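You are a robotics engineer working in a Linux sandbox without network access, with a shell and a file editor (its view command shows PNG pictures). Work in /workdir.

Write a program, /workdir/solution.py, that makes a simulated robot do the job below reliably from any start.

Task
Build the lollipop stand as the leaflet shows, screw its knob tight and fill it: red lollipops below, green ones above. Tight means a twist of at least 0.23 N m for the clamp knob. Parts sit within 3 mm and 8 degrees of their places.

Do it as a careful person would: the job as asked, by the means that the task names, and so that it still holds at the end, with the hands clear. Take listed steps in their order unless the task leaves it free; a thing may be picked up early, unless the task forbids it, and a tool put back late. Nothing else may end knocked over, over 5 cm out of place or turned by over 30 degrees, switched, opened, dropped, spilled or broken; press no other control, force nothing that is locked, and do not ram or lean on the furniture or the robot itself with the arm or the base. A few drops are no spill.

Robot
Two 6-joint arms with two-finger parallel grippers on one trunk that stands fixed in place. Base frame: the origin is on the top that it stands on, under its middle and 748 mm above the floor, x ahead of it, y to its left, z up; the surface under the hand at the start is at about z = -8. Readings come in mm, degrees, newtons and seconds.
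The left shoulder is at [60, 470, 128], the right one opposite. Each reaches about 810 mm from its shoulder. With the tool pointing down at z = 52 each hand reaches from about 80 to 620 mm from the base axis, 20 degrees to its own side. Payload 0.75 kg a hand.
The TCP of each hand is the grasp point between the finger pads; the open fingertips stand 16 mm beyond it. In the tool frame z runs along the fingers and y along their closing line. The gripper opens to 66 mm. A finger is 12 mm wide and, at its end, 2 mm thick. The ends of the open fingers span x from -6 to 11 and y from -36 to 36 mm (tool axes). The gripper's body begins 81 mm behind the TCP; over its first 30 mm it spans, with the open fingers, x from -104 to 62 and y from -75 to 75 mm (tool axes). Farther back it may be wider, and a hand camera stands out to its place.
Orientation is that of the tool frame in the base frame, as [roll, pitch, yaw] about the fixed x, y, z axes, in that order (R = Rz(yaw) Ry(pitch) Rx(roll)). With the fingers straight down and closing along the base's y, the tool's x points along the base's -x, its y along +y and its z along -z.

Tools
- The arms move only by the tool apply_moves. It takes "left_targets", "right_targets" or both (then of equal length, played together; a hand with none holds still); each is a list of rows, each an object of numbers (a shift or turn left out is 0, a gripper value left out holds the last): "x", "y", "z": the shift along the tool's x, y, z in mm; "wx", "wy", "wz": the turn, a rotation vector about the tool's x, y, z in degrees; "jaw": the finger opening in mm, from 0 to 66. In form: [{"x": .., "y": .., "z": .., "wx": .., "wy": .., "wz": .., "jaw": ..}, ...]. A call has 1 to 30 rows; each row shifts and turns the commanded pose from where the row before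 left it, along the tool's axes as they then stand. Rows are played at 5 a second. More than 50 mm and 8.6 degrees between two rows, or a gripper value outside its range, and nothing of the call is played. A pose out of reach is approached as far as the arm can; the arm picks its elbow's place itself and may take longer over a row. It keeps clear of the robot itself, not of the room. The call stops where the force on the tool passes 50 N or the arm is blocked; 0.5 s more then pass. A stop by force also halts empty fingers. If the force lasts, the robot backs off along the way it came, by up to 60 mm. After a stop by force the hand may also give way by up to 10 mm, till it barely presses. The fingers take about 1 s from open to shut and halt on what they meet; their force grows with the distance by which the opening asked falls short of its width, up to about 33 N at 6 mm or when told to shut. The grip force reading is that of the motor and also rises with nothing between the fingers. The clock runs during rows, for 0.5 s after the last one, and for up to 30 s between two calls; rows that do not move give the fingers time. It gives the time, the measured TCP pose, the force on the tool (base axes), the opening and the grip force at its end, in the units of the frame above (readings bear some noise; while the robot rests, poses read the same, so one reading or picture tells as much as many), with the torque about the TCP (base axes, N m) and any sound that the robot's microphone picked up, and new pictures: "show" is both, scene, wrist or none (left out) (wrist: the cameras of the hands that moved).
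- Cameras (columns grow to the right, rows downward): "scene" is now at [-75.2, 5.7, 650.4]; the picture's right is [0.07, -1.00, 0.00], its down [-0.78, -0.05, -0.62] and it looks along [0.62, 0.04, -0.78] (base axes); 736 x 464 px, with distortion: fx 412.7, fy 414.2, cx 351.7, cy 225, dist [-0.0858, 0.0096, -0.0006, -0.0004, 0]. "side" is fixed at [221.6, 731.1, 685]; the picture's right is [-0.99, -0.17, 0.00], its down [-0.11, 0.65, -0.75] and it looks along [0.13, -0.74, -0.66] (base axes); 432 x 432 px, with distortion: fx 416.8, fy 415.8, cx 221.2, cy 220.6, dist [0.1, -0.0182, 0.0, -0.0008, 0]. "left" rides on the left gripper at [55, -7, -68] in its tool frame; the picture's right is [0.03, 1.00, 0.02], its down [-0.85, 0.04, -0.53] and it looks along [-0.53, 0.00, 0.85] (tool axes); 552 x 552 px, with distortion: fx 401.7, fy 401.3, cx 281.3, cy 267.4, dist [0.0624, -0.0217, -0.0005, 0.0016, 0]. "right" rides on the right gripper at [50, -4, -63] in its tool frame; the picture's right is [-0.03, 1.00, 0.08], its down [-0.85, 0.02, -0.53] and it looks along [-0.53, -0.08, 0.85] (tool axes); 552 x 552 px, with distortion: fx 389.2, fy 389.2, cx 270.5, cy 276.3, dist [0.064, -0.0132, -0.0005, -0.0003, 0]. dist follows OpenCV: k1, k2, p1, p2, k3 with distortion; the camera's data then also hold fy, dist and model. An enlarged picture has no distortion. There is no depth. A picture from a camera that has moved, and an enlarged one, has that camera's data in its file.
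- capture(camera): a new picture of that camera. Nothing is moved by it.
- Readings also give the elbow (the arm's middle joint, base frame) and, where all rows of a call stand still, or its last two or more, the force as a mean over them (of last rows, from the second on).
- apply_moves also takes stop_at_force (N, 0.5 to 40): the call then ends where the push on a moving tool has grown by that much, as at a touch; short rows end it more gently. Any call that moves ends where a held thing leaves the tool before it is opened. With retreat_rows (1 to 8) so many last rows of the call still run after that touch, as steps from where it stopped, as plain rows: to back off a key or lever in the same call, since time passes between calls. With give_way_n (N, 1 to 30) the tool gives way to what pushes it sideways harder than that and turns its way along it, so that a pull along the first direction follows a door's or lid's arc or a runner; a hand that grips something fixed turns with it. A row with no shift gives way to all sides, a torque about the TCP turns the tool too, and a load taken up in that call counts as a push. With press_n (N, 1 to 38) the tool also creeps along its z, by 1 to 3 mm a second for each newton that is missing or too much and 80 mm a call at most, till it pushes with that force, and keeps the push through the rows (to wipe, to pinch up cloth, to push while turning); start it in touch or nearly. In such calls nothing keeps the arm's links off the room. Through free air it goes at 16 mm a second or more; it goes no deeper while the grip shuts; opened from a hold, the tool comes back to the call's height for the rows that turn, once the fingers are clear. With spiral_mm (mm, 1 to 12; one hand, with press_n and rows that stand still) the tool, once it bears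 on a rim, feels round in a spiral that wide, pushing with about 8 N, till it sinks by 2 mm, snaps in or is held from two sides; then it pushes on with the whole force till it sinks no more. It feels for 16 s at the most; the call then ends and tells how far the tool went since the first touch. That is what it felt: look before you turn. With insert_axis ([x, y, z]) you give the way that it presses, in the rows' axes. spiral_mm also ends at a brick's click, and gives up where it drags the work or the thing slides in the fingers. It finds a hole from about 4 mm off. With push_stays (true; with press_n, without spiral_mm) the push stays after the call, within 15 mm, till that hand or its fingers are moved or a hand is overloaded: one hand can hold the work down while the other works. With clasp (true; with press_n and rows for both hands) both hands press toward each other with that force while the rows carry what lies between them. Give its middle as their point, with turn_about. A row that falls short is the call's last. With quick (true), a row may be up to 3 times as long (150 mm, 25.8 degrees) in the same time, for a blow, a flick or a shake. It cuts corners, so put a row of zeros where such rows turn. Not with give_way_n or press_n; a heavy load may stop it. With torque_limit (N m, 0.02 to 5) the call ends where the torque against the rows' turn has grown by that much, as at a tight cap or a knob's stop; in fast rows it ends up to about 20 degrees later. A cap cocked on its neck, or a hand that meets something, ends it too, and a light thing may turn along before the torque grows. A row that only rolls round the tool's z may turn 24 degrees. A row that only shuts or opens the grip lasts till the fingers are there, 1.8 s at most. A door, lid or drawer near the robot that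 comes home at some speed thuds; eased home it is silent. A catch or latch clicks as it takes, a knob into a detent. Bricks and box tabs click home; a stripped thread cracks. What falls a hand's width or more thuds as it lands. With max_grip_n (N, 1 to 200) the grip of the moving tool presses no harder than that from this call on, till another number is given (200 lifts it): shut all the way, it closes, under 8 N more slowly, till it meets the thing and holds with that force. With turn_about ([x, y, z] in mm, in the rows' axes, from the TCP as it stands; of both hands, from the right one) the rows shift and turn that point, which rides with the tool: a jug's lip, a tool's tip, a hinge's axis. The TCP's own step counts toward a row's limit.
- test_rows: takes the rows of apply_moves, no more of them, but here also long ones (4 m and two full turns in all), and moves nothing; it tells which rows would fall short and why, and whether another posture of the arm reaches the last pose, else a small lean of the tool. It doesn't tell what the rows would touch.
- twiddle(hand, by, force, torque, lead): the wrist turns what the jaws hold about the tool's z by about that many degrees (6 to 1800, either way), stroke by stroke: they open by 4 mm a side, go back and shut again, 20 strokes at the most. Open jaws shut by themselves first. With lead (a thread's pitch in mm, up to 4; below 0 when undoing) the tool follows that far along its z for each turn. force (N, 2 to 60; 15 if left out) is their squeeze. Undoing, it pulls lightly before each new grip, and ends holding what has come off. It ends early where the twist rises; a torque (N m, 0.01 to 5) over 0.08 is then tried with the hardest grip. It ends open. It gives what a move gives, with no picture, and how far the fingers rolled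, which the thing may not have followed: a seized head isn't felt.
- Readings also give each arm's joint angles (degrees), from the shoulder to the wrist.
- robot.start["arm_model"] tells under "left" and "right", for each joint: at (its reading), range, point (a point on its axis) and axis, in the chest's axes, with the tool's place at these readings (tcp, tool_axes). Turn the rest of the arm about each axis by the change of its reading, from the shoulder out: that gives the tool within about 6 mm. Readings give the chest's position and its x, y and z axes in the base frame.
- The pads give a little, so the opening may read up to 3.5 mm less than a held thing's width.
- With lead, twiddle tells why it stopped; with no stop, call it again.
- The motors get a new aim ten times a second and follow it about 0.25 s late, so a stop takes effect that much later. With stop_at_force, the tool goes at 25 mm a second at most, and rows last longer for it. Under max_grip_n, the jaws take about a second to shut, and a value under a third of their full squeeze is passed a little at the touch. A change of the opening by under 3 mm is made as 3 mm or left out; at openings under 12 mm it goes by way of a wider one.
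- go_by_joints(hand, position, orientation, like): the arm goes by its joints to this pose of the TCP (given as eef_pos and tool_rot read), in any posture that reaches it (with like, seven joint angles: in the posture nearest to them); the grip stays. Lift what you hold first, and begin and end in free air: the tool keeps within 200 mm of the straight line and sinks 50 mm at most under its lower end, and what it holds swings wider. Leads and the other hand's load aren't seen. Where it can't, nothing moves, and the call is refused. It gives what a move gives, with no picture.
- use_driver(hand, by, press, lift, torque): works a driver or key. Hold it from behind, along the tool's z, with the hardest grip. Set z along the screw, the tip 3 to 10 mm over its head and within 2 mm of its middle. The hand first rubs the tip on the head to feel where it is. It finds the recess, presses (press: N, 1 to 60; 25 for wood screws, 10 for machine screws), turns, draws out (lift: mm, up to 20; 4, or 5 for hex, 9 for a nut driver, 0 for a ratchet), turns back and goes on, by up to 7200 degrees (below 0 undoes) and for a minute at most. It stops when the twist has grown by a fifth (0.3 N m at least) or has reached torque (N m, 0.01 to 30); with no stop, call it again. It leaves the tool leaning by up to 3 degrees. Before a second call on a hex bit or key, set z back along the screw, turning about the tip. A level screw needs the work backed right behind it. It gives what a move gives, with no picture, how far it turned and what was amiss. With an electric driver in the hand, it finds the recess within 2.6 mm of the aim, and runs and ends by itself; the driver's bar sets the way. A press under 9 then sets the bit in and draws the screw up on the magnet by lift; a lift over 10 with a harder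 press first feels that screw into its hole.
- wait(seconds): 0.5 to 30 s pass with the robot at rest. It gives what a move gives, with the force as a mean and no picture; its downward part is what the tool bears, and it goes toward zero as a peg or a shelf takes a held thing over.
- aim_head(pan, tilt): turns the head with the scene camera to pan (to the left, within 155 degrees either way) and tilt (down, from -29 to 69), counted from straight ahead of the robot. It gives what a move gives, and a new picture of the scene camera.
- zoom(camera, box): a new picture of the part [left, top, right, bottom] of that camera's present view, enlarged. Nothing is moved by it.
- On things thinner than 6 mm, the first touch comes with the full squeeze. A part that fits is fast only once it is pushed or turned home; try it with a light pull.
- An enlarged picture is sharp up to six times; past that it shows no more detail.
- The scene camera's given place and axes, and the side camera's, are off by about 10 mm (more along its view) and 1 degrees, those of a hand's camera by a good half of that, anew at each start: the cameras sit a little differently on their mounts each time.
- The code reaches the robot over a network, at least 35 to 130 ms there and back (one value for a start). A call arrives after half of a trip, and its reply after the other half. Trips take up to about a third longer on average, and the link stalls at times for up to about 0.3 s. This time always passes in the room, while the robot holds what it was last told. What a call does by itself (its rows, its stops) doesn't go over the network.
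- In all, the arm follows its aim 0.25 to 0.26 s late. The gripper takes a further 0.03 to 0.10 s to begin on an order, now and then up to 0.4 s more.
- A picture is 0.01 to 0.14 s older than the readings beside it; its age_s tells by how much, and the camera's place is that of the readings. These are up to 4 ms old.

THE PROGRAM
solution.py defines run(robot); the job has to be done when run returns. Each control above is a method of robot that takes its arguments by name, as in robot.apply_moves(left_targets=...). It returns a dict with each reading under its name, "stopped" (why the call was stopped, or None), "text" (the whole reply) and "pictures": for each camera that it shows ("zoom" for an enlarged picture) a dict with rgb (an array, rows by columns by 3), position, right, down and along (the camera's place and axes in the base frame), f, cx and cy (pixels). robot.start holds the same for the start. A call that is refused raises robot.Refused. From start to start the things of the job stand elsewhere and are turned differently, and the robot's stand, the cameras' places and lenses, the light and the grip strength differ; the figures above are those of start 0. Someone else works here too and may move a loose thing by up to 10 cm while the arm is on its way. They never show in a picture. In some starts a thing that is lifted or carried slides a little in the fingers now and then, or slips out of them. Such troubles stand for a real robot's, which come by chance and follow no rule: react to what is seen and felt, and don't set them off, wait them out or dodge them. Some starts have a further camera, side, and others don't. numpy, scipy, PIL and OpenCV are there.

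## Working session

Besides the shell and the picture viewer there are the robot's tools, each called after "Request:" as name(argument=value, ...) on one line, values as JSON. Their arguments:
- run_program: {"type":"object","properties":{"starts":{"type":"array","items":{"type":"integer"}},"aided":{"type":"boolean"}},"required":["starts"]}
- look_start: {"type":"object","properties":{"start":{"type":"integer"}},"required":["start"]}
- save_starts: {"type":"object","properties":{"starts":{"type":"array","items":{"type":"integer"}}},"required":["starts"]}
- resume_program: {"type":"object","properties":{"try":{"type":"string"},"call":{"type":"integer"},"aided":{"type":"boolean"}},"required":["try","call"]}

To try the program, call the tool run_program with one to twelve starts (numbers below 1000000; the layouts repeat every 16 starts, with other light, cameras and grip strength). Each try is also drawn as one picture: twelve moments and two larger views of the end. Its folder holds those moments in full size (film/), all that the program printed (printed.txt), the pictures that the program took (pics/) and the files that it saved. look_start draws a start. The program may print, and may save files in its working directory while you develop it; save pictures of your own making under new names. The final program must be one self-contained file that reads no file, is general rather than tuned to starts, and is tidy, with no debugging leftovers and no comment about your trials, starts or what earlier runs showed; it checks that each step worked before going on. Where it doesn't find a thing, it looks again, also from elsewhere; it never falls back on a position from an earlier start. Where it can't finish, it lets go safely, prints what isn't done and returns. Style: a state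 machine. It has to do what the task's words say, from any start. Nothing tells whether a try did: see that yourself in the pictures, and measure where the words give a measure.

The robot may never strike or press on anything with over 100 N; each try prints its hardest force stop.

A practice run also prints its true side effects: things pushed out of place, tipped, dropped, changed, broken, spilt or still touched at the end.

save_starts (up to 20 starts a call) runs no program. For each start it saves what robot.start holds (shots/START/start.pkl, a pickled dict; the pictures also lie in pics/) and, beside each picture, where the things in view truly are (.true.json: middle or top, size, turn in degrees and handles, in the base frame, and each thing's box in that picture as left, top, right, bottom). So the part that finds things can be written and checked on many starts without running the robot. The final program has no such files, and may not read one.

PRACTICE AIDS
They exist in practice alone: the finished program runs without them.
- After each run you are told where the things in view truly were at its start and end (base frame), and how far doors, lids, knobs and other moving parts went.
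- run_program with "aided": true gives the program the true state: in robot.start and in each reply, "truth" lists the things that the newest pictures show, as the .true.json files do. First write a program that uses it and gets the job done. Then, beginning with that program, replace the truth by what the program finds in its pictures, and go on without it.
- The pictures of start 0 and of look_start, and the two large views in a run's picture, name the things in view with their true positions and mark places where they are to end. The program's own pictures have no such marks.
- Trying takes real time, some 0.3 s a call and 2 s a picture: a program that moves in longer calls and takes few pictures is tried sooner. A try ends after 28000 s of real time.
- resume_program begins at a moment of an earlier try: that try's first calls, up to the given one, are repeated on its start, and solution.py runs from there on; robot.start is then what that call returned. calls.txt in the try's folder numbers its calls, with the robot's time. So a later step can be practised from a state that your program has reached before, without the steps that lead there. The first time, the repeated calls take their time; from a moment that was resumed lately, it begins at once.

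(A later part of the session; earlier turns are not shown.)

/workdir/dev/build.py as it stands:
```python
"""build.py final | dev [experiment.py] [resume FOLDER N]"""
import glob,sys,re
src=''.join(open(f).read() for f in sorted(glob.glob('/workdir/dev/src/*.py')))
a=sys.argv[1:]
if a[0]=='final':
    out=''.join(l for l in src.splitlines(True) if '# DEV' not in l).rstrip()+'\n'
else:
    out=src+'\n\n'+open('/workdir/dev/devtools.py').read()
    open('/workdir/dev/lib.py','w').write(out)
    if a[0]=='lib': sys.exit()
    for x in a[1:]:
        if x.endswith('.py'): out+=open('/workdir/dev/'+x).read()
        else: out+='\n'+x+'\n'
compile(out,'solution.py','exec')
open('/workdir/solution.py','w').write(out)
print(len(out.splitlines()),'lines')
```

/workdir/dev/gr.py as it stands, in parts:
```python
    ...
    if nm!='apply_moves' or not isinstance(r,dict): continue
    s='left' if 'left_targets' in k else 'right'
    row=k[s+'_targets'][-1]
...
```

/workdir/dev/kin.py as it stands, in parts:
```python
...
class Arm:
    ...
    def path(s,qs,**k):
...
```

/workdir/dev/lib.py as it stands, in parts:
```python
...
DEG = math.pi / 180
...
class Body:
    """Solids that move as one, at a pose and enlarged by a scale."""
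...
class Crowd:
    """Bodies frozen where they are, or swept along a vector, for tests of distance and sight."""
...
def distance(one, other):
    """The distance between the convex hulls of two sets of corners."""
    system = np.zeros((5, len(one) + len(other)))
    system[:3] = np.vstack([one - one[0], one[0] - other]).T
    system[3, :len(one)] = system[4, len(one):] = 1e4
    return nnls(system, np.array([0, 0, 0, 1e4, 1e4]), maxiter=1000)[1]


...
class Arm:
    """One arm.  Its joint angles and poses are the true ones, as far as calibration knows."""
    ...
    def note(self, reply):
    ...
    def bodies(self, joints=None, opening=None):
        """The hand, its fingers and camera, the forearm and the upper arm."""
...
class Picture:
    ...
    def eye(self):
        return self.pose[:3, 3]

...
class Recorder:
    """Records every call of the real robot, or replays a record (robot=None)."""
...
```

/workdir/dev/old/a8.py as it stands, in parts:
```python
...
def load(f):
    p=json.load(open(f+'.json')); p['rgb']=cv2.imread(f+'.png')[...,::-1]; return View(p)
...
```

View /workdir/dev/m.png

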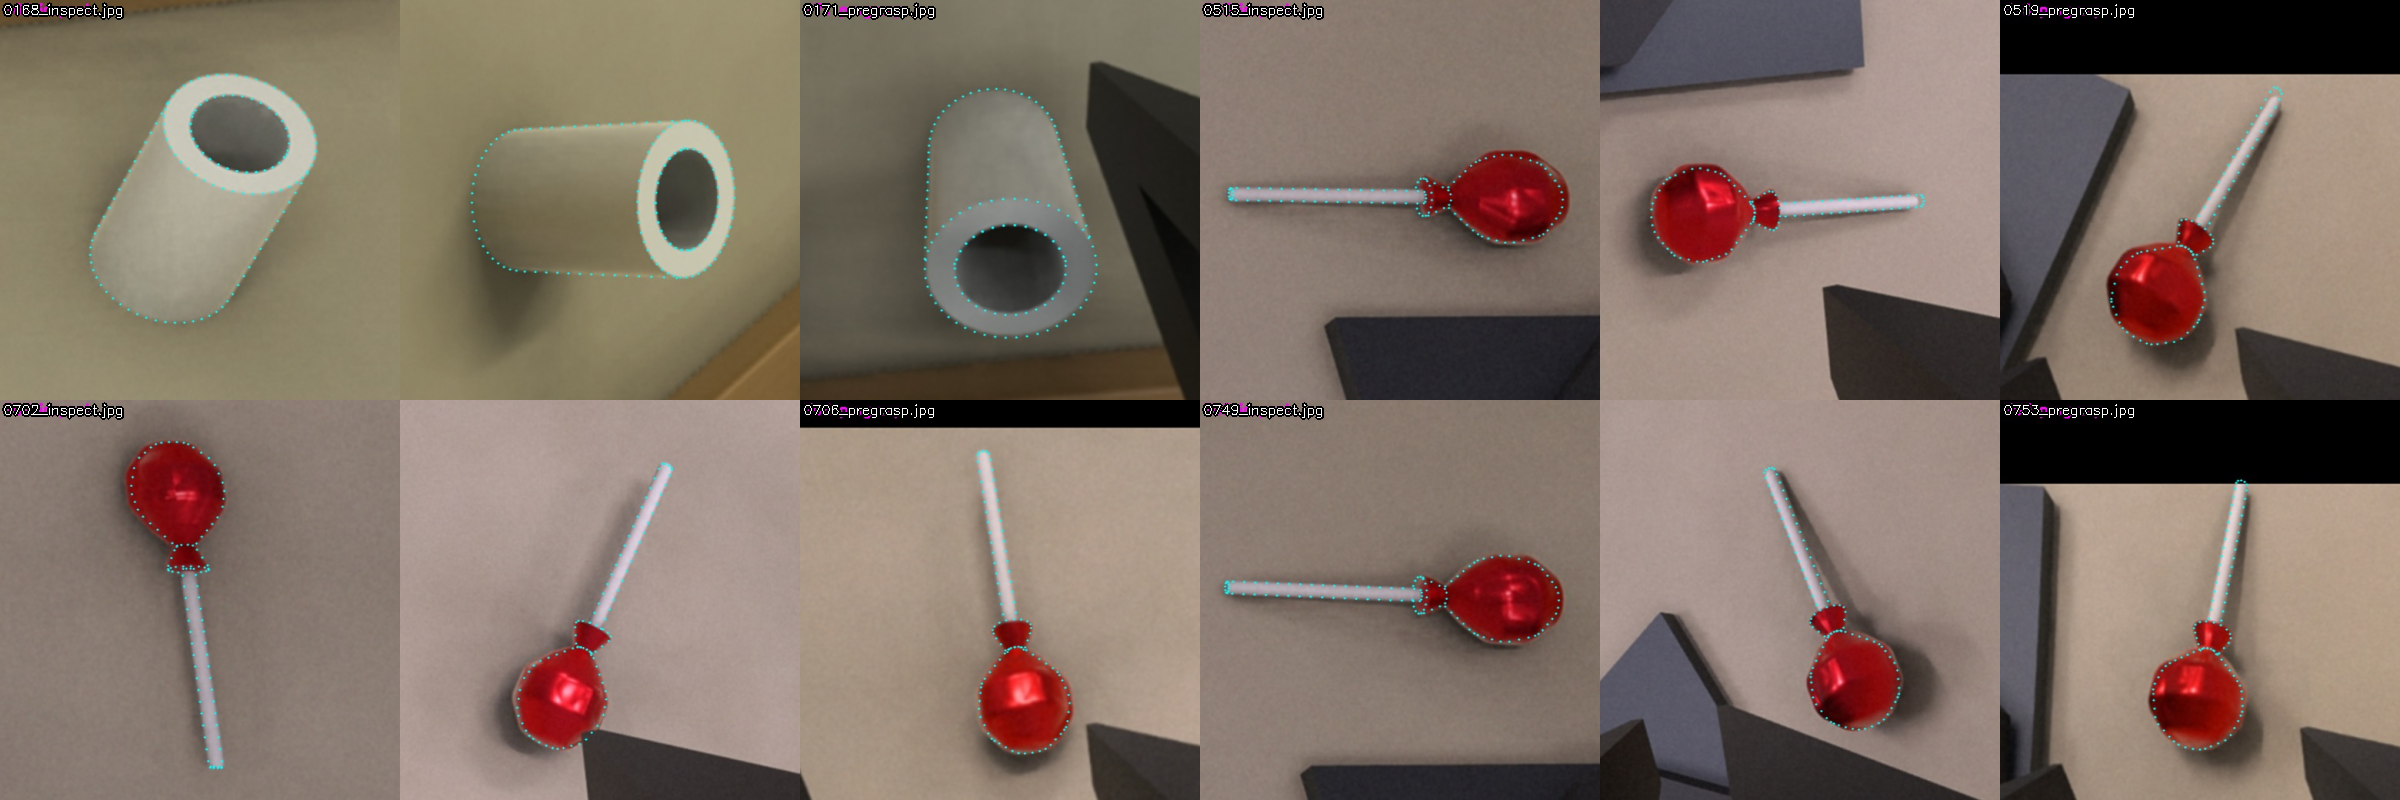

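```bash
cd /workdir/dev; cat > rp.py <<'E'
"""rp.py FOLDER n..."""
import pickle,sys
for n in sys.argv[2:]:
    nm,k,r=pickle.load(open('/workdir/runs/%s/rec/%04d.pkl'%(sys.argv[1],int(n)),'rb'))
    s='left' if 'left_targets' in k or k.get('hand')=='left' else 'right'; o='right' if s=='left' else 'left'
    print(n,nm,len(k.get(s+'_targets',[])),' | '.join(l.replace(s+'_','') for l in r['text'].splitlines() if not l.startswith((o,'chest','head',s+'_elbow',s+' joints allow',s+'_ft'))))
E
python3 rp.py 018_start6 170 172 173 174 175 179; python3 rp.py 018_start3 518 520 521 523 705 707 708 710; python3 - <<'E'
import pickle,glob,collections,re,os
C=collections.Counter()
for p in glob.glob('/workdir/runs/018_*/rec/[0-9]*.pkl'):
    if os.path.getsize(p)>60000: continue
    nm,k,r=pickle.load(open(p,'rb'))
    if not isinstance(r,dict): continue
    for l in r['text'].splitlines():
        if not l.startswith(('left_','right_','chest','head','t:')) and 'joints allow' not in l: C[re.sub(r'[-\d.]+','#',l)[:200]]+=1
for k,v in C.most_common(): print(v,k)
E
```

```text
170 apply_moves 12 t: 279.2 | eef_pos: [334.9, -311.5, 51.7] | tool_rot: [-178.2, -3.2, -176.9] | force: [-7.0, -4.9, 0.5] | grip_width: 44.1 | finger_force: 0.1 | joint angles: [30.1, 4.7, 0.0, 120.1, -0.2, 59.0, 27.0]
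172 apply_moves 8 t: 281.6 | eef_pos: [328.0, -312.1, 11.0] | tool_rot: [-177.8, -3.9, -175.8] | force: [-6.1, -4.8, 22.7] | grip_width: 42.9 | finger_force: 0.1 | joint angles: [30.6, 9.3, 0.0, 123.7, -0.3, 51.5, 26.5]
173 apply_moves 17 t: 285.6 | eef_pos: [346.4, -305.5, 16.7] | tool_rot: [-179.8, 0.9, -177.4] | force: [-5.4, -1.7, -1.1] | grip_width: 44.1 | finger_force: 0.0 | joint angles: [30.2, 8.6, 0.0, 123.1, -0.8, 47.7, 28.0]
174 apply_moves 6 t: 287.4 | eef_pos: [343.1, -308.0, 20.1] | tool_rot: [-178.9, -0.1, -177.0] | force: [-0.3, -1.1, -6.0] | grip_width: 44.1 | finger_force: 0.1 | joint angles: [30.4, 8.2, 0.0, 122.8, -1.2, 49.7, 28.2]
175 apply_moves 10 t: 290.0 | eef_pos: [343.5, -307.6, 11.8] | tool_rot: [-178.9, 0.1, -176.5] | force: [-3.0, -1.7, -0.1] | grip_width: 44.1 | finger_force: 0.1 | joint angles: [30.4, 9.3, 0.0, 123.3, -1.4, 47.8, 27.8]
179 apply_moves 11 t: 299.4 | eef_pos: [335.3, -310.6, 11.1] | tool_rot: [-178.2, -1.7, -175.3] | force: [-14.9, -9.2, 13.6] | grip_width: 43.2 | finger_force: 0.1 | joint angles: [30.6, 9.1, 0.0, 123.7, -1.1, 49.5, 26.5]
518 apply_moves 14 t: 1085.0 | eef_pos: [225.9, -446.9, 60.6] | tool_rot: [174.7, -38.7, 127.2] | force: [1.3, -0.4, 4.5] | grip_width: 32.7 | finger_force: 0.0 | joint angles: [-21.0, -4.7, 0.0, 140.8, 24.7, 77.0, 20.8]
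520 apply_moves 9 t: 1087.3 | eef_pos: [213.5, -425.5, 30.2] | tool_rot: [175.0, -38.6, 127.1] | force: [2.2, -1.7, 4.0] | grip_width: 32.7 | finger_force: 0.0 | joint angles: [-16.9, -1.8, 0.0, 146.3, 28.1, 68.2, 19.5] | right hand out of reach, approached as far as the arm can: row 7 (row 7: the arm would meet the robot's body; short by 3.0 mm and 0.0 degrees)
521 apply_moves 9 t: 1088.8 | eef_pos: [213.1, -425.3, 29.3] | tool_rot: [175.1, -38.7, 127.0] | force: [2.1, -1.6, 3.1] | grip_width: 32.7 | finger_force: 0.0 | joint angles: [-16.9, -1.6, 0.0, 146.4, 28.1, 68.1, 19.4] | right hand out of reach, approached as far as the arm can: row 4 (row 4: the arm would meet the robot's body; short by 3.0 mm and 0.0 degrees)
523 apply_moves 12 t: 1093.2 | eef_pos: [208.8, -420.0, 31.5] | tool_rot: [174.9, -40.4, 128.1] | force: [1.7, -2.1, 4.7] | grip_width: 32.7 | finger_force: 0.1 | joint angles: [-16.2, -1.4, 0.0, 146.6, 28.7, 69.3, 18.8]
705 apply_moves 10 t: 1425.7 | eef_pos: [90.2, -243.5, 88.1] | tool_rot: [174.2, -39.2, -177.1] | force: [1.9, 0.5, 3.8] | grip_width: 41.7 | finger_force: 0.1 | joint angles: [53.6, -5.2, 0.0, 134.5, 34.6, 76.1, 36.5]
707 apply_moves 11 t: 1428.9 | eef_pos: [64.0, -240.7, 50.8] | tool_rot: [174.2, -39.0, -177.3] | force: [2.5, 0.7, 4.0] | grip_width: 41.7 | finger_force: 0.0 | joint angles: [58.9, -1.5, 0.0, 139.8, 39.0, 66.4, 34.1]
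708 apply_moves 15 t: 1432.5 | eef_pos: [53.8, -230.8, 39.4] | tool_rot: [173.2, -38.7, -176.0] | force: [-1.3, -2.6, 2.9] | grip_width: 41.7 | finger_force: 0.1 | joint angles: [62.0, 1.1, 0.0, 139.9, 41.6, 62.8, 32.9]
710 apply_moves 12 t: 1437.2 | eef_pos: [53.7, -232.1, 39.3] | tool_rot: [172.7, -38.8, -175.6] | force: [1.0, -1.9, 4.0] | grip_width: 41.7 | finger_force: 0.1 | joint angles: [61.7, 0.8, 0.0, 140.3, 41.7, 62.8, 32.2]
193 stops so far: #, the hardest at # N
49 right hand out of reach, approached as far as the arm can: row # (row #: the arm would meet the robot's body; short by # mm and # degrees)
6 right hand out of reach, approached as far as the arm can: row # (row #: joint # at its end (# is at the shoulder); short by # mm and # degrees)
5 stopped in row # (left hand): the torque grew by the amount asked; the commanded pose is now the measured one
4 stopped in row # (right hand): the torque grew by the amount asked; the commanded pose is now the measured one
2 heard: thud, thud
2 stopped in row # (right hand): the held thing left the tool; the commanded pose is now the measured one
2 stopped in row # (left hand): the held thing left the tool; the commanded pose is now the measured one
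1 stopped in row # (left hand): the force on the tool passed its limit at # N (the readings are from after the stop); the commanded pose is now the measured one
1 heard: thud
1 right hand out of reach, approached as far as the arm can: row # (row #: the arm is stretched; short by # mm and # degrees)
```

```bash
cd /workdir/dev; export OMP_NUM_THREADS=1; python3 build.py lib; cat > t18.py <<'E'
from lib import *
import glob
for f in sorted(glob.glob('/workdir/runs/018_*')):
    R=Recorder(None,f); 
    arms={s:Arm(R,s) for s in('left','right')}
    k0=0
    for p in sorted(glob.glob(f+'/rec/[0-9]*.pkl')):
        if os.path.getsize(p)>60000: continue
        nm,k,r=pickle.load(open(p,'rb'))
        if not isinstance(r,dict): continue
        for key in r:
            if 'out of reach' in key:
                a=arms[key.split()[0]]; a.note(r); B=a.bodies()
                M=Crowd([Body('mount',a.shoulder)]); room=Crowd([Body('room',np.eye(4))]); U=Crowd(B[5:])
                H=Crowd(B[:5])
                g=lambda C,i:min((round(distance(c,C.corners[i])),j) for j,c in enumerate(H.corners))
                k0+=1
                if k0<7: print(f[-7:],p[-8:-4],len(k[a.side+'_targets']),a.read/DEG,'plate',g(M,0),'base',g(M,1),'pole',g(room,0),g(room,1),'up',g(U,0),str(r[key]).replace('the arm would meet the ','')[:110])
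E
python3 t18.py
```

```text
start11 0485 10 [-26.69 -15.49 156.98  45.42  56.21  49.16] plate (22, 6) base (13, 4) pole (408, 2) (375, 8) up (0, 8) row 5 (row 5: robot's body; short by 4.0 mm and 0.0 degrees)
start11 0487 8 [-30.7  -18.96 157.39  41.67  60.69  48.84] plate (30, 6) base (3, 4) pole (408, 2) (361, 8) up (0, 8) row 1 (row 1: robot's body; short by 23.0 mm and 0.0 degrees)
start11 0488 29 [-30.74 -19.06 157.35  41.52  60.89  48.96] plate (30, 6) base (3, 4) pole (408, 2) (361, 8) up (0, 8) row 1 (row 1: robot's body; short by 24.0 mm and 1.0 degrees)
start11 0489 11 [-30.74 -19.06 157.35  41.52  60.89  48.96] plate (30, 6) base (3, 4) pole (408, 2) (361, 8) up (0, 8) row 1 (row 1: robot's body; short by 27.0 mm and 1.0 degrees)
start11 0490 29 [-30.74 -19.06 157.35  41.52  60.89  48.96] plate (30, 6) base (3, 4) pole (408, 2) (361, 8) up (0, 8) row 1 (row 1: robot's body; short by 25.0 mm and 1.0 degrees)
start11 0491 11 [-30.74 -19.06 157.35  41.52  60.89  48.96] plate (30, 6) base (3, 4) pole (408, 2) (361, 8) up (0, 8) row 1 (row 1: robot's body; short by 28.0 mm and 1.0 degrees)
_start2 0597 30 [ 37.99 -17.55 141.13  -5.25  77.57 -96.76] plate (45, 2) base (43, 0) pole (281, 6) (271, 6) up (0, 8) row 28 (row 28: robot's body; short by 5.0 mm and 6.0 degrees)
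_start2 0598 12 [ 37.99 -17.58 141.15  -5.25  77.57 -96.76] plate (44, 2) base (43, 0) pole (281, 6) (271, 6) up (0, 8) row 1 (row 1: robot's body; short by 5.0 mm and 6.0 degrees)
_start2 0601 25 [  60.98   -9.51  151.05  -42.17   71.7  -101.85] plate (36, 4) base (0, 6) pole (283, 5) (260, 5) up (0, 8) row 8 (row 8: robot's body; short by 3.0 mm and 3.0 degrees)
_start2 0603 30 [  60.96   -9.53  151.07  -42.24   71.65 -101.9 ] plate (36, 4) base (0, 6) pole (283, 5) (260, 5) up (0, 8) row 1 (row 1: robot's body; short by 4.0 mm and 8.0 degrees)
_start2 0607 28 [ 87.81  -0.86 137.27 -19.56  90.15 -62.16] plate (39, 2) base (41, 0) pole (178, 6) (137, 5) up (0, 8) row 10 (row 10: robot's body; short by 4.0 mm and 1.0 degrees)
_start2 0610 30 [ 87.96  -0.61 137.41 -19.48  90.1  -62.12] plate (38, 2) base (40, 0) pole (178, 6) (137, 5) up (0, 8) row 1 (row 1: robot's body; short by 18.0 mm and 8.0 degrees)
_start3 0520 9 [-16.86  -1.89 146.32  28.01  68.23  19.57] plate (22, 2) base (29, 4) pole (403, 0) (416, 0) up (0, 8) row 7 (row 7: robot's body; short by 3.0 mm and 0.0 degrees)
_start3 0521 9 [-16.85  -1.68 146.41  28.07  68.07  19.51] plate (21, 2) base (29, 4) pole (403, 0) (416, 0) up (0, 8) row 4 (row 4: robot's body; short by 3.0 mm and 0.0 degrees)
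_start3 0754 9 [-30.14  -7.37 147.86  32.03  69.04  26.34] plate (35, 2) base (27, 4) pole (431, 2) (405, 8) up (0, 8) row 4 (row 4: robot's body; short by 3.0 mm and 0.0 degrees)
_start3 0755 16 [-29.83  -7.38 148.35  32.09  69.93  25.57] plate (31, 2) base (24, 4) pole (425, 2) (405, 8) up (0, 8) row 8 (row 8: robot's body; short by 3.0 mm and 0.0 degrees)
_start6 0123 30 [ 33.13 -16.83 141.73 -14.72  80.47 -73.84] plate (62, 0) base (30, 0) pole (307, 6) (296, 6) up (0, 8) row 27 (row 27: robot's body; short by 3.0 mm and 3.0 degrees)
_start6 0143 30 [ 48.36  -7.76 138.25 -14.9   89.32 -41.33] plate (61, 2) base (25, 0) pole (249, 6) (247, 6) up (0, 8) row 15 (row 15: robot's body; short by 5.0 mm and 4.0 degrees)
_start6 0144 11 [ 48.34  -7.75 138.29 -14.91  89.27 -41.33] plate (61, 2) base (25, 0) pole (249, 6) (247, 6) up (0, 8) row 1 (row 1: robot's body; short by 16.0 mm and 6.0 degrees)
_start6 0146 21 [ 22.13  -4.74 139.28   9.13 119.94 -34.26] plate (81, 6) base (0, 2) pole (310, 6) (313, 6) up (0, 8) row 8 (row 8: robot's body; short by 9.0 mm and 5.0 degrees)
_start6 0147 22 [ 22.14  -4.78 139.29   9.14 119.96 -34.25] plate (81, 6) base (0, 2) pole (310, 6) (313, 6) up (0, 8) row 1 (row 1: robot's body; short by 10.0 mm and 3.0 degrees)
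_start6 0153 25 [ 22.14  -4.78 139.29   9.14 119.96 -34.25] plate (81, 6) base (0, 2) pole (310, 6) (313, 6) up (0, 8) row 1 (row 1: robot's body; short by 8.0 mm and 8.0 degrees)
```

```bash
cd /workdir; ls; ls dev dev/src; wc -l dev/src/*; df -h . | tail -1; ls runs | tail -30
```

```text
dev
pics
runs
shots
solution.py
start0
dev:
ba.pkl
build.py
cam.py
devtools.py
e1.py
ed.py
gr.py
items.pkl
kin.py
lib.py
ls_truth.py
m.png
mont.py
moves.pkl
old
res.sh
rp.py
sm.py
src
t1.py
t10.py
t10b.py
t11.py
t12.py
t13.py
t14.py
t15.py
t16.py
t17.py
t18.py
t2.py
t3.py
t4.py
t5.py
t6.py
t7.py
t8.py
t9.py
t9b.py
tr.py
tt.sh

dev/src:
00_head.py
10_geometry.py
20_shapes.py
30_arm.py
40_pictures.py
45_fit.py
50_rig.py
60_calibration.py
70_survey.py
80_planner.py
90_job.py
   29 dev/src/00_head.py
  191 dev/src/10_geometry.py
   92 dev/src/20_shapes.py
  218 dev/src/30_arm.py
  120 dev/src/40_pictures.py
  129 dev/src/45_fit.py
  154 dev/src/50_rig.py
  133 dev/src/60_calibration.py
  368 dev/src/70_survey.py
  183 dev/src/80_planner.py
  413 dev/src/90_job.py
 2030 total
/dev/vda        252G   11G   71G  13% /
008_start14
008_start3
008_start6
010_start0
011_start1
011_start11
011_start12
011_start2
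011_start3
011_start4
011_start5
011_start7
011_start8
011_start9
012_start4
013_start4
014_start4
015_start4
016_start4
017_start4
018_start0
018_start1
018_start11
018_start2
018_start3
018_start5
018_start6
018_start7
018_start8
018_start9
```

```bash
cd /workdir/dev/src; cat 00_head.py 10_geometry.py 20_shapes.py
```

```text
"""Builds the lollipop stand, screws its knob tight and fills it with lollipops.

The robot first calibrates its joints and cameras on the lollipop heads.  It then keeps a
model of the table, in which every thing is a few convex solids.  The same solids are fitted
to the pictures, tell what hides what, and keep the arms clear.  The class Job at the end of
the file is the state machine.  Lengths are in mm, angles in radians, poses 4 x 4 matrices.
"""
import copy
import functools
import itertools
import math
from collections import Counter, namedtuple

import cv2
import numpy as np
from numpy.linalg import inv, norm
from scipy.optimize import nnls
from scipy.spatial import ConvexHull
from scipy.spatial.transform import Rotation

DEG = math.pi / 180
X, Y, Z = np.eye(3)
RANDOM = np.random.default_rng(0)


class Setback(Exception):
    """A step did not work."""


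# ---------------------------------------------------------------------------- geometry

def unit(vectors):
    return vectors / (norm(vectors, axis=-1, keepdims=True) + 1e-12)


def angle(a, b):
    return np.arccos(np.clip((unit(a) * unit(b)).sum(-1), -1, 1))


def shift(vector):
    pose = np.eye(4)
    pose[:3, 3] = vector
    return pose


def turn(vector):
    pose = np.eye(4)
    pose[:3, :3] = cv2.Rodrigues(np.array(vector, float))[0]
    return pose


def turn_of(pose):
    return Rotation.from_matrix(pose[:3, :3]).as_rotvec()


def put(pose, points):
    return points @ pose[:3, :3].T + pose[:3, 3]


def nudged(pose, step):
    """The pose shifted by step[:3] and turned on the spot by step[3:6], in the base's axes."""
    return shift(pose[:3, 3] + step[:3]) @ turn(step[3:6]) @ shift(-pose[:3, 3]) @ pose


def pointing(place, axis):
    """A pose at the place with its z along the axis and its y level."""
    return shift(place) @ turn(Z * math.atan2(axis[1], axis[0])) @ turn(Y * angle(axis, Z))


def swung(pose, axis):
    """The pose with its z brought along the axis by the least turn."""
    return nudged(pose, np.r_[0, 0, 0, unit(np.cross(pose[:3, 2], axis)) * angle(pose[:3, 2], axis)])


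def best_step(score, spread, rounds=7, count=300):
    """Cross-entropy search round zero.  score(steps, blur) is sharp when blur reaches 0."""
    mean, root = np.zeros(len(spread)), np.eye(len(spread))
    for blur in np.linspace(1, 0, rounds):
        steps = mean + RANDOM.normal(size=(count, len(spread))) @ root.T
        steps[0] = mean
        best = steps[np.argsort(-score(steps * spread, blur))[:count // 12]]
        mean = best.mean(0)
        root = np.linalg.cholesky(np.cov(best.T) + 0.15 * root @ root.T)
    return mean * spread


class Solid:
    """A convex piece.  One with a colour is looked for in pictures; margin is kept free."""

    def __init__(self, corners, colour=None, margin=0.0):
        hull = ConvexHull(corners)
        self.corners, self.colour, self.margin = hull.points[hull.vertices], colour, margin
        self.faces = np.unique(hull.equations.round(5), axis=0)
        self.middle = self.corners.mean(0)
        self.radius = norm(self.corners - self.middle, axis=1).max()
        marks = []
        for face, side in itertools.product(range(len(hull.simplices) if colour else 0), range(3)):
            other = hull.neighbors[face, side]
            normals = hull.equations[[face, other], :3]
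            if other > face and normals[0] @ normals[1] < 0.99999:
                a, b = hull.points[np.delete(hull.simplices[face], side)]
                count = math.ceil(norm(b - a) / max(3, self.radius / 15))
                marks += [[a + (b - a) * (k + 0.5) / count, (b - a) / count, *normals]
                          for k in range(count)]
        self.marks = np.array(marks)

    def outline(self, eye):
        """Points on the edges that show from the eye, with outward normals across the view."""
        points, runs, one, other = self.marks.transpose(1, 0, 2)
        sight = unit(eye - points)
        facing = [(sight * normals).sum(1) > 0 for normals in (one, other)]
        sharp = (one * other).sum(1) < 0.5
        normals = np.cross(runs, sight)
        keep = (facing[0] != facing[1]) | (facing[0] & sharp)
        keep &= norm(normals, axis=1) > 0.25 * norm(runs, axis=1)
        normals *= np.sign((normals * (points - self.middle)).sum(1, keepdims=True))
        return points[keep], unit(normals[keep]), (facing[0] != facing[1])[keep]

    def hides(self, eye, points, slack):
        """Which of the points lie behind or in the solid, grown by the slack."""
        height = self.faces[:, :3] @ eye + self.faces[:, 3] - slack
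        rate = (points - eye) @ self.faces[:, :3].T + 1e-12
        meets = -height / rate
        enters = np.where(rate < 0, meets, 0).max(1, initial=0)
        return enters < np.where(rate > 0, meets, 1).min(1, initial=1)


def box(x, y, z, colour=None, margin=0.0):
    return Solid(list(itertools.product(x, y, z)), colour, margin)


def lathe(profile, sides, colour=None, at=(0, 0), margin=0.0):
    """A solid of revolution from (radius, height) pairs; four sides make it square."""
    angles = (np.arange(sides) + 0.5) * 2 * math.pi / sides
    return Solid([(at[0] + r * math.cos(a), at[1] + r * math.sin(a), z)
                  for r, z in profile for a in angles], colour, margin)


class Body:
    """Solids that move as one, at a pose and enlarged by a scale."""

    def __init__(self, kind, pose, scale=1.0):
        self.kind, self.pose, self.scale, self.solids = kind, pose, scale, SHAPES[kind]

    @property
    def place(self):
        return self.pose[:3, 3]

    @property
    def axis(self):
        return self.pose[:3, 2]

    def at(self, pose, growth=1.0):
        twin = copy.copy(self)
        twin.pose, twin.scale = pose, self.scale * growth
        return twin

    def outward(self, points):
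        return put(self.pose, np.asarray(points) * self.scale)

    def inward(self, points):
        return (points - self.place) @ self.pose[:3, :3] / self.scale


def joined(bodies):
    """One body made of all, in the frame of the first."""
    whole = copy.copy(bodies[0])
    whole.solids = [Solid(whole.inward(body.outward(solid.corners)), solid.colour)
                    for body in bodies for solid in body.solids]
    return whole


class Crowd:
    """Bodies frozen where they are, or swept along a vector, for tests of distance and sight."""

    def __init__(self, bodies, sweep=None):
        self.pieces = [(body, solid) for body in bodies for solid in body.solids
                       if solid.colour != "hole"]
        self.corners = [body.outward(solid.corners) for body, solid in self.pieces]
        if sweep is not None:
            self.corners = [np.vstack([corners, corners + sweep]) for corners in self.corners]
        self.margins = np.array([solid.margin for _, solid in self.pieces])
        self.low = np.array([corners.min(0) for corners in self.corners]).reshape(-1, 3)
        self.high = np.array([corners.max(0) for corners in self.corners]).reshape(-1, 3)

    def gap(self, other, enough):
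        """The least distance to the other crowd less the margins, up to enough."""
        margins = self.margins[:, None] + other.margins
        apart = np.maximum(self.low[:, None] - other.high, other.low - self.high[:, None])
        bounds = norm(np.maximum(apart, 0), axis=2) - margins
        for i, j in zip(*np.nonzero(bounds < enough)):
            if bounds[i, j] < enough:
                enough = min(enough, distance(self.corners[i], other.corners[j]) - margins[i, j])
                if enough < -3:
                    break
        return enough

    def hides(self, eye, points, slack=-0.3):
        """Which of the points the eye cannot see."""
        hidden = np.zeros(len(points), bool)
        if not len(points):
            return hidden
        aim = points.mean(0) - eye
        middles = (self.low + self.high) / 2 - eye
        off = norm(middles - np.clip(middles @ aim / (aim @ aim), 0, 1)[:, None] * aim, axis=1)
        reach = norm(points - eye - aim, axis=1).max() + norm(self.high - self.low, axis=1) / 2
        for i in np.nonzero(off < reach + slack)[0]:
            body, solid = self.pieces[i]
            hidden |= solid.hides(body.inward(eye), body.inward(points), slack)
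        return hidden


def distance(one, other):
    """The distance between the convex hulls of two sets of corners."""
    system = np.zeros((5, len(one) + len(other)))
    system[:3] = np.vstack([one - one[0], one[0] - other]).T
    system[3, :len(one)] = system[4, len(one):] = 1e4
    return nnls(system, np.array([0, 0, 0, 1e4, 1e4]), maxiter=1000)[1]


# ------------------------------------------------------------------------------ shapes

HEAD = 12.0             # radius of a lollipop's head
STICK = 69.5            # from the middle of the head to the end of the stick
DISC = 4.3              # thickness of a tier's disc
HUB = 26.8              # height of a tier's hub, and of the knob
SOCKET = 25.5           # height of a socket's mouth over the tier's underside
COLLAR = 38.6           # height of the foot's collar, on which the large tier rests
SLEEVE = 40.6           # height of the sleeve
THREAD = 6.5            # how far the knob is screwed down
POST = 148.0            # height of the foot with its post and stud
SOCKETS = {"large tier": [63.4 * unit(x * X + y * Y) for x in (-1, 1) for y in (-1, 1)],
           "small tier": [35.4 * way for way in (X, Y, -X, -Y)]}
STACK = {"large tier": COLLAR, "sleeve": COLLAR + HUB, "small tier": COLLAR + HUB + SLEEVE,
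         "knob": COLLAR + 2 * HUB + SLEEVE}
BEARERS = {"red": "large tier", "green": "small tier"}


def hole(radius, height, sides, at=(0, 0)):
    """The dark mouth of a hole, which shows in pictures but takes up no room."""
    return lathe([(radius, height - 0.05), (radius, height + 0.05)], sides, "hole", at)


def tier_shape(kind, radius, colour):
    solids = [lathe([(radius, 0), (radius, DISC)], 48, colour),
              lathe([(15.1, DISC), (15.1, HUB)], 24, colour), hole(8.5, HUB, 4), hole(8.5, 0, 4)]
    for place in SOCKETS[kind]:
        solids += [lathe([(6.2, DISC), (6.2, SOCKET)], 14, colour, place),
                   hole(4.3, SOCKET, 10, place)]
    return solids


def lollipop_shape(colour):
    return [lathe([(4.7, 11.4), (10, 7), (HEAD, 0), (10.5, -6.2), (2.3, -15)], 14, colour),
            lathe([(2.3, -15), (5.4, -21)], 8, colour),
            lathe([(1.7, -STICK), (1.7, -21)], 10, "white")]


def head_shape(colour):
    arc = np.arange(12, 180, 26) * DEG
    return [lathe(1.02 * HEAD * np.c_[np.sin(arc), np.cos(arc)], 14, colour)]


def finger_shape(side):
    def section(z, xs, ys):
        return [(x, side * y, z) for x in xs for y in ys]
    knuckle = section(-25, (-23, 16), (2.5, 22))
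    return [Solid(section(16, (-4.5, 6.5), (0, 2)) + knuckle, margin=0.8),
            Solid(knuckle + section(-50, (-31, 26), (4, 29)) + section(-72, (-25, 20), (6, 29)),
                  margin=1.5)]


SHAPES = {
    "foot": [lathe([(61.5, 0), (61.5, 9.5), (12.8, 21.5)], 48, "red"),
             lathe([(12.8, 21.5), (12.8, COLLAR)], 20, "red"),
             lathe([(8.1, COLLAR), (8.1, 126), (4.6, 130.5)], 4, "metal"),
             lathe([(3.7, 130.5), (3.7, POST - 1)], 10, "metal")],
    "large tier": tier_shape("large tier", 75.0, "yellow"),
    "small tier": tier_shape("small tier", 45.0, "blue"),
    "sleeve": [lathe([(13.5, 0), (13.5, SLEEVE)], 24, "white"),
               hole(8.8, 0, 16), hole(8.8, SLEEVE, 16)],
    "knob": [lathe([(14.8, 0), (14.8, 21.7), (11.8, HUB)], 24, "black"), hole(4.2, 0, 10)],
    "red": lollipop_shape("red"),
    "green": lollipop_shape("green"),
    "red head": head_shape("red"),
    "green head": head_shape("green"),
    "holder": [box((-101, 101), (-21, 21), (0, 13), "wood")]
    + [lathe([(6.6, 13), (6.6, 35.7)], 12, "white", (x, 0)) for x in (-81, -27, 27, 81)],
    "leaflet": [Solid([(x, y, z) for y in (-210, 210) for x, z in ((0, 0), (96, 265), (193, 0))],
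                      "white", margin=2)],
    "table": [box((-300, 1000), (-900, 900), (-50, 0))],
    "headroom": [box((-300, 1000), (-900, 900), (0, 190)), box((450, 1000), (-900, 900), (0, 350))],
    "room": [lathe([(56, -10), (56, 20)], 16),
             Solid([(x - z / 5, y, z) for x in (-32, 32) for y in (-32, 32) for z in (0, 600)], margin=5),
             box((-200, -60), (-60, 60), (640, 760), margin=50),
             box((790, 900), (-900, 900), (0, 900)), box((-300, 900), (680, 900), (0, 900)),
             box((-300, 900), (-900, -680), (0, 900))],
    "mount": [box((-200, 108), (-115, 115), (-128, -108)),
              lathe([(75, -128), (75, -50), (55, 20)], 12, margin=3)],
    "upper arm": [box((-25, 25), (-50, 50), (0, 320), margin=10),
                  box((0, 85), (-50, 50), (275, 325), margin=10)],
    "forearm": [box((-28, 28), (-50, 50), (-25, 200), margin=10),
                lathe([(45, 200), (45, 320)], 8, margin=10)],
    "hand": [box((-35, 27), (-77, 77), (-100, -69), margin=3),
             box((-42, 35), (-35, 35), (-225, -100), margin=5),
             box((-118, -40), (-25, 38), (-140, -92), margin=4)],
    "camera": [box((-14, 14), (-14, 14), (-28, 0), margin=3)],
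    "left finger": finger_shape(1),
    "right finger": finger_shape(-1),
}
```

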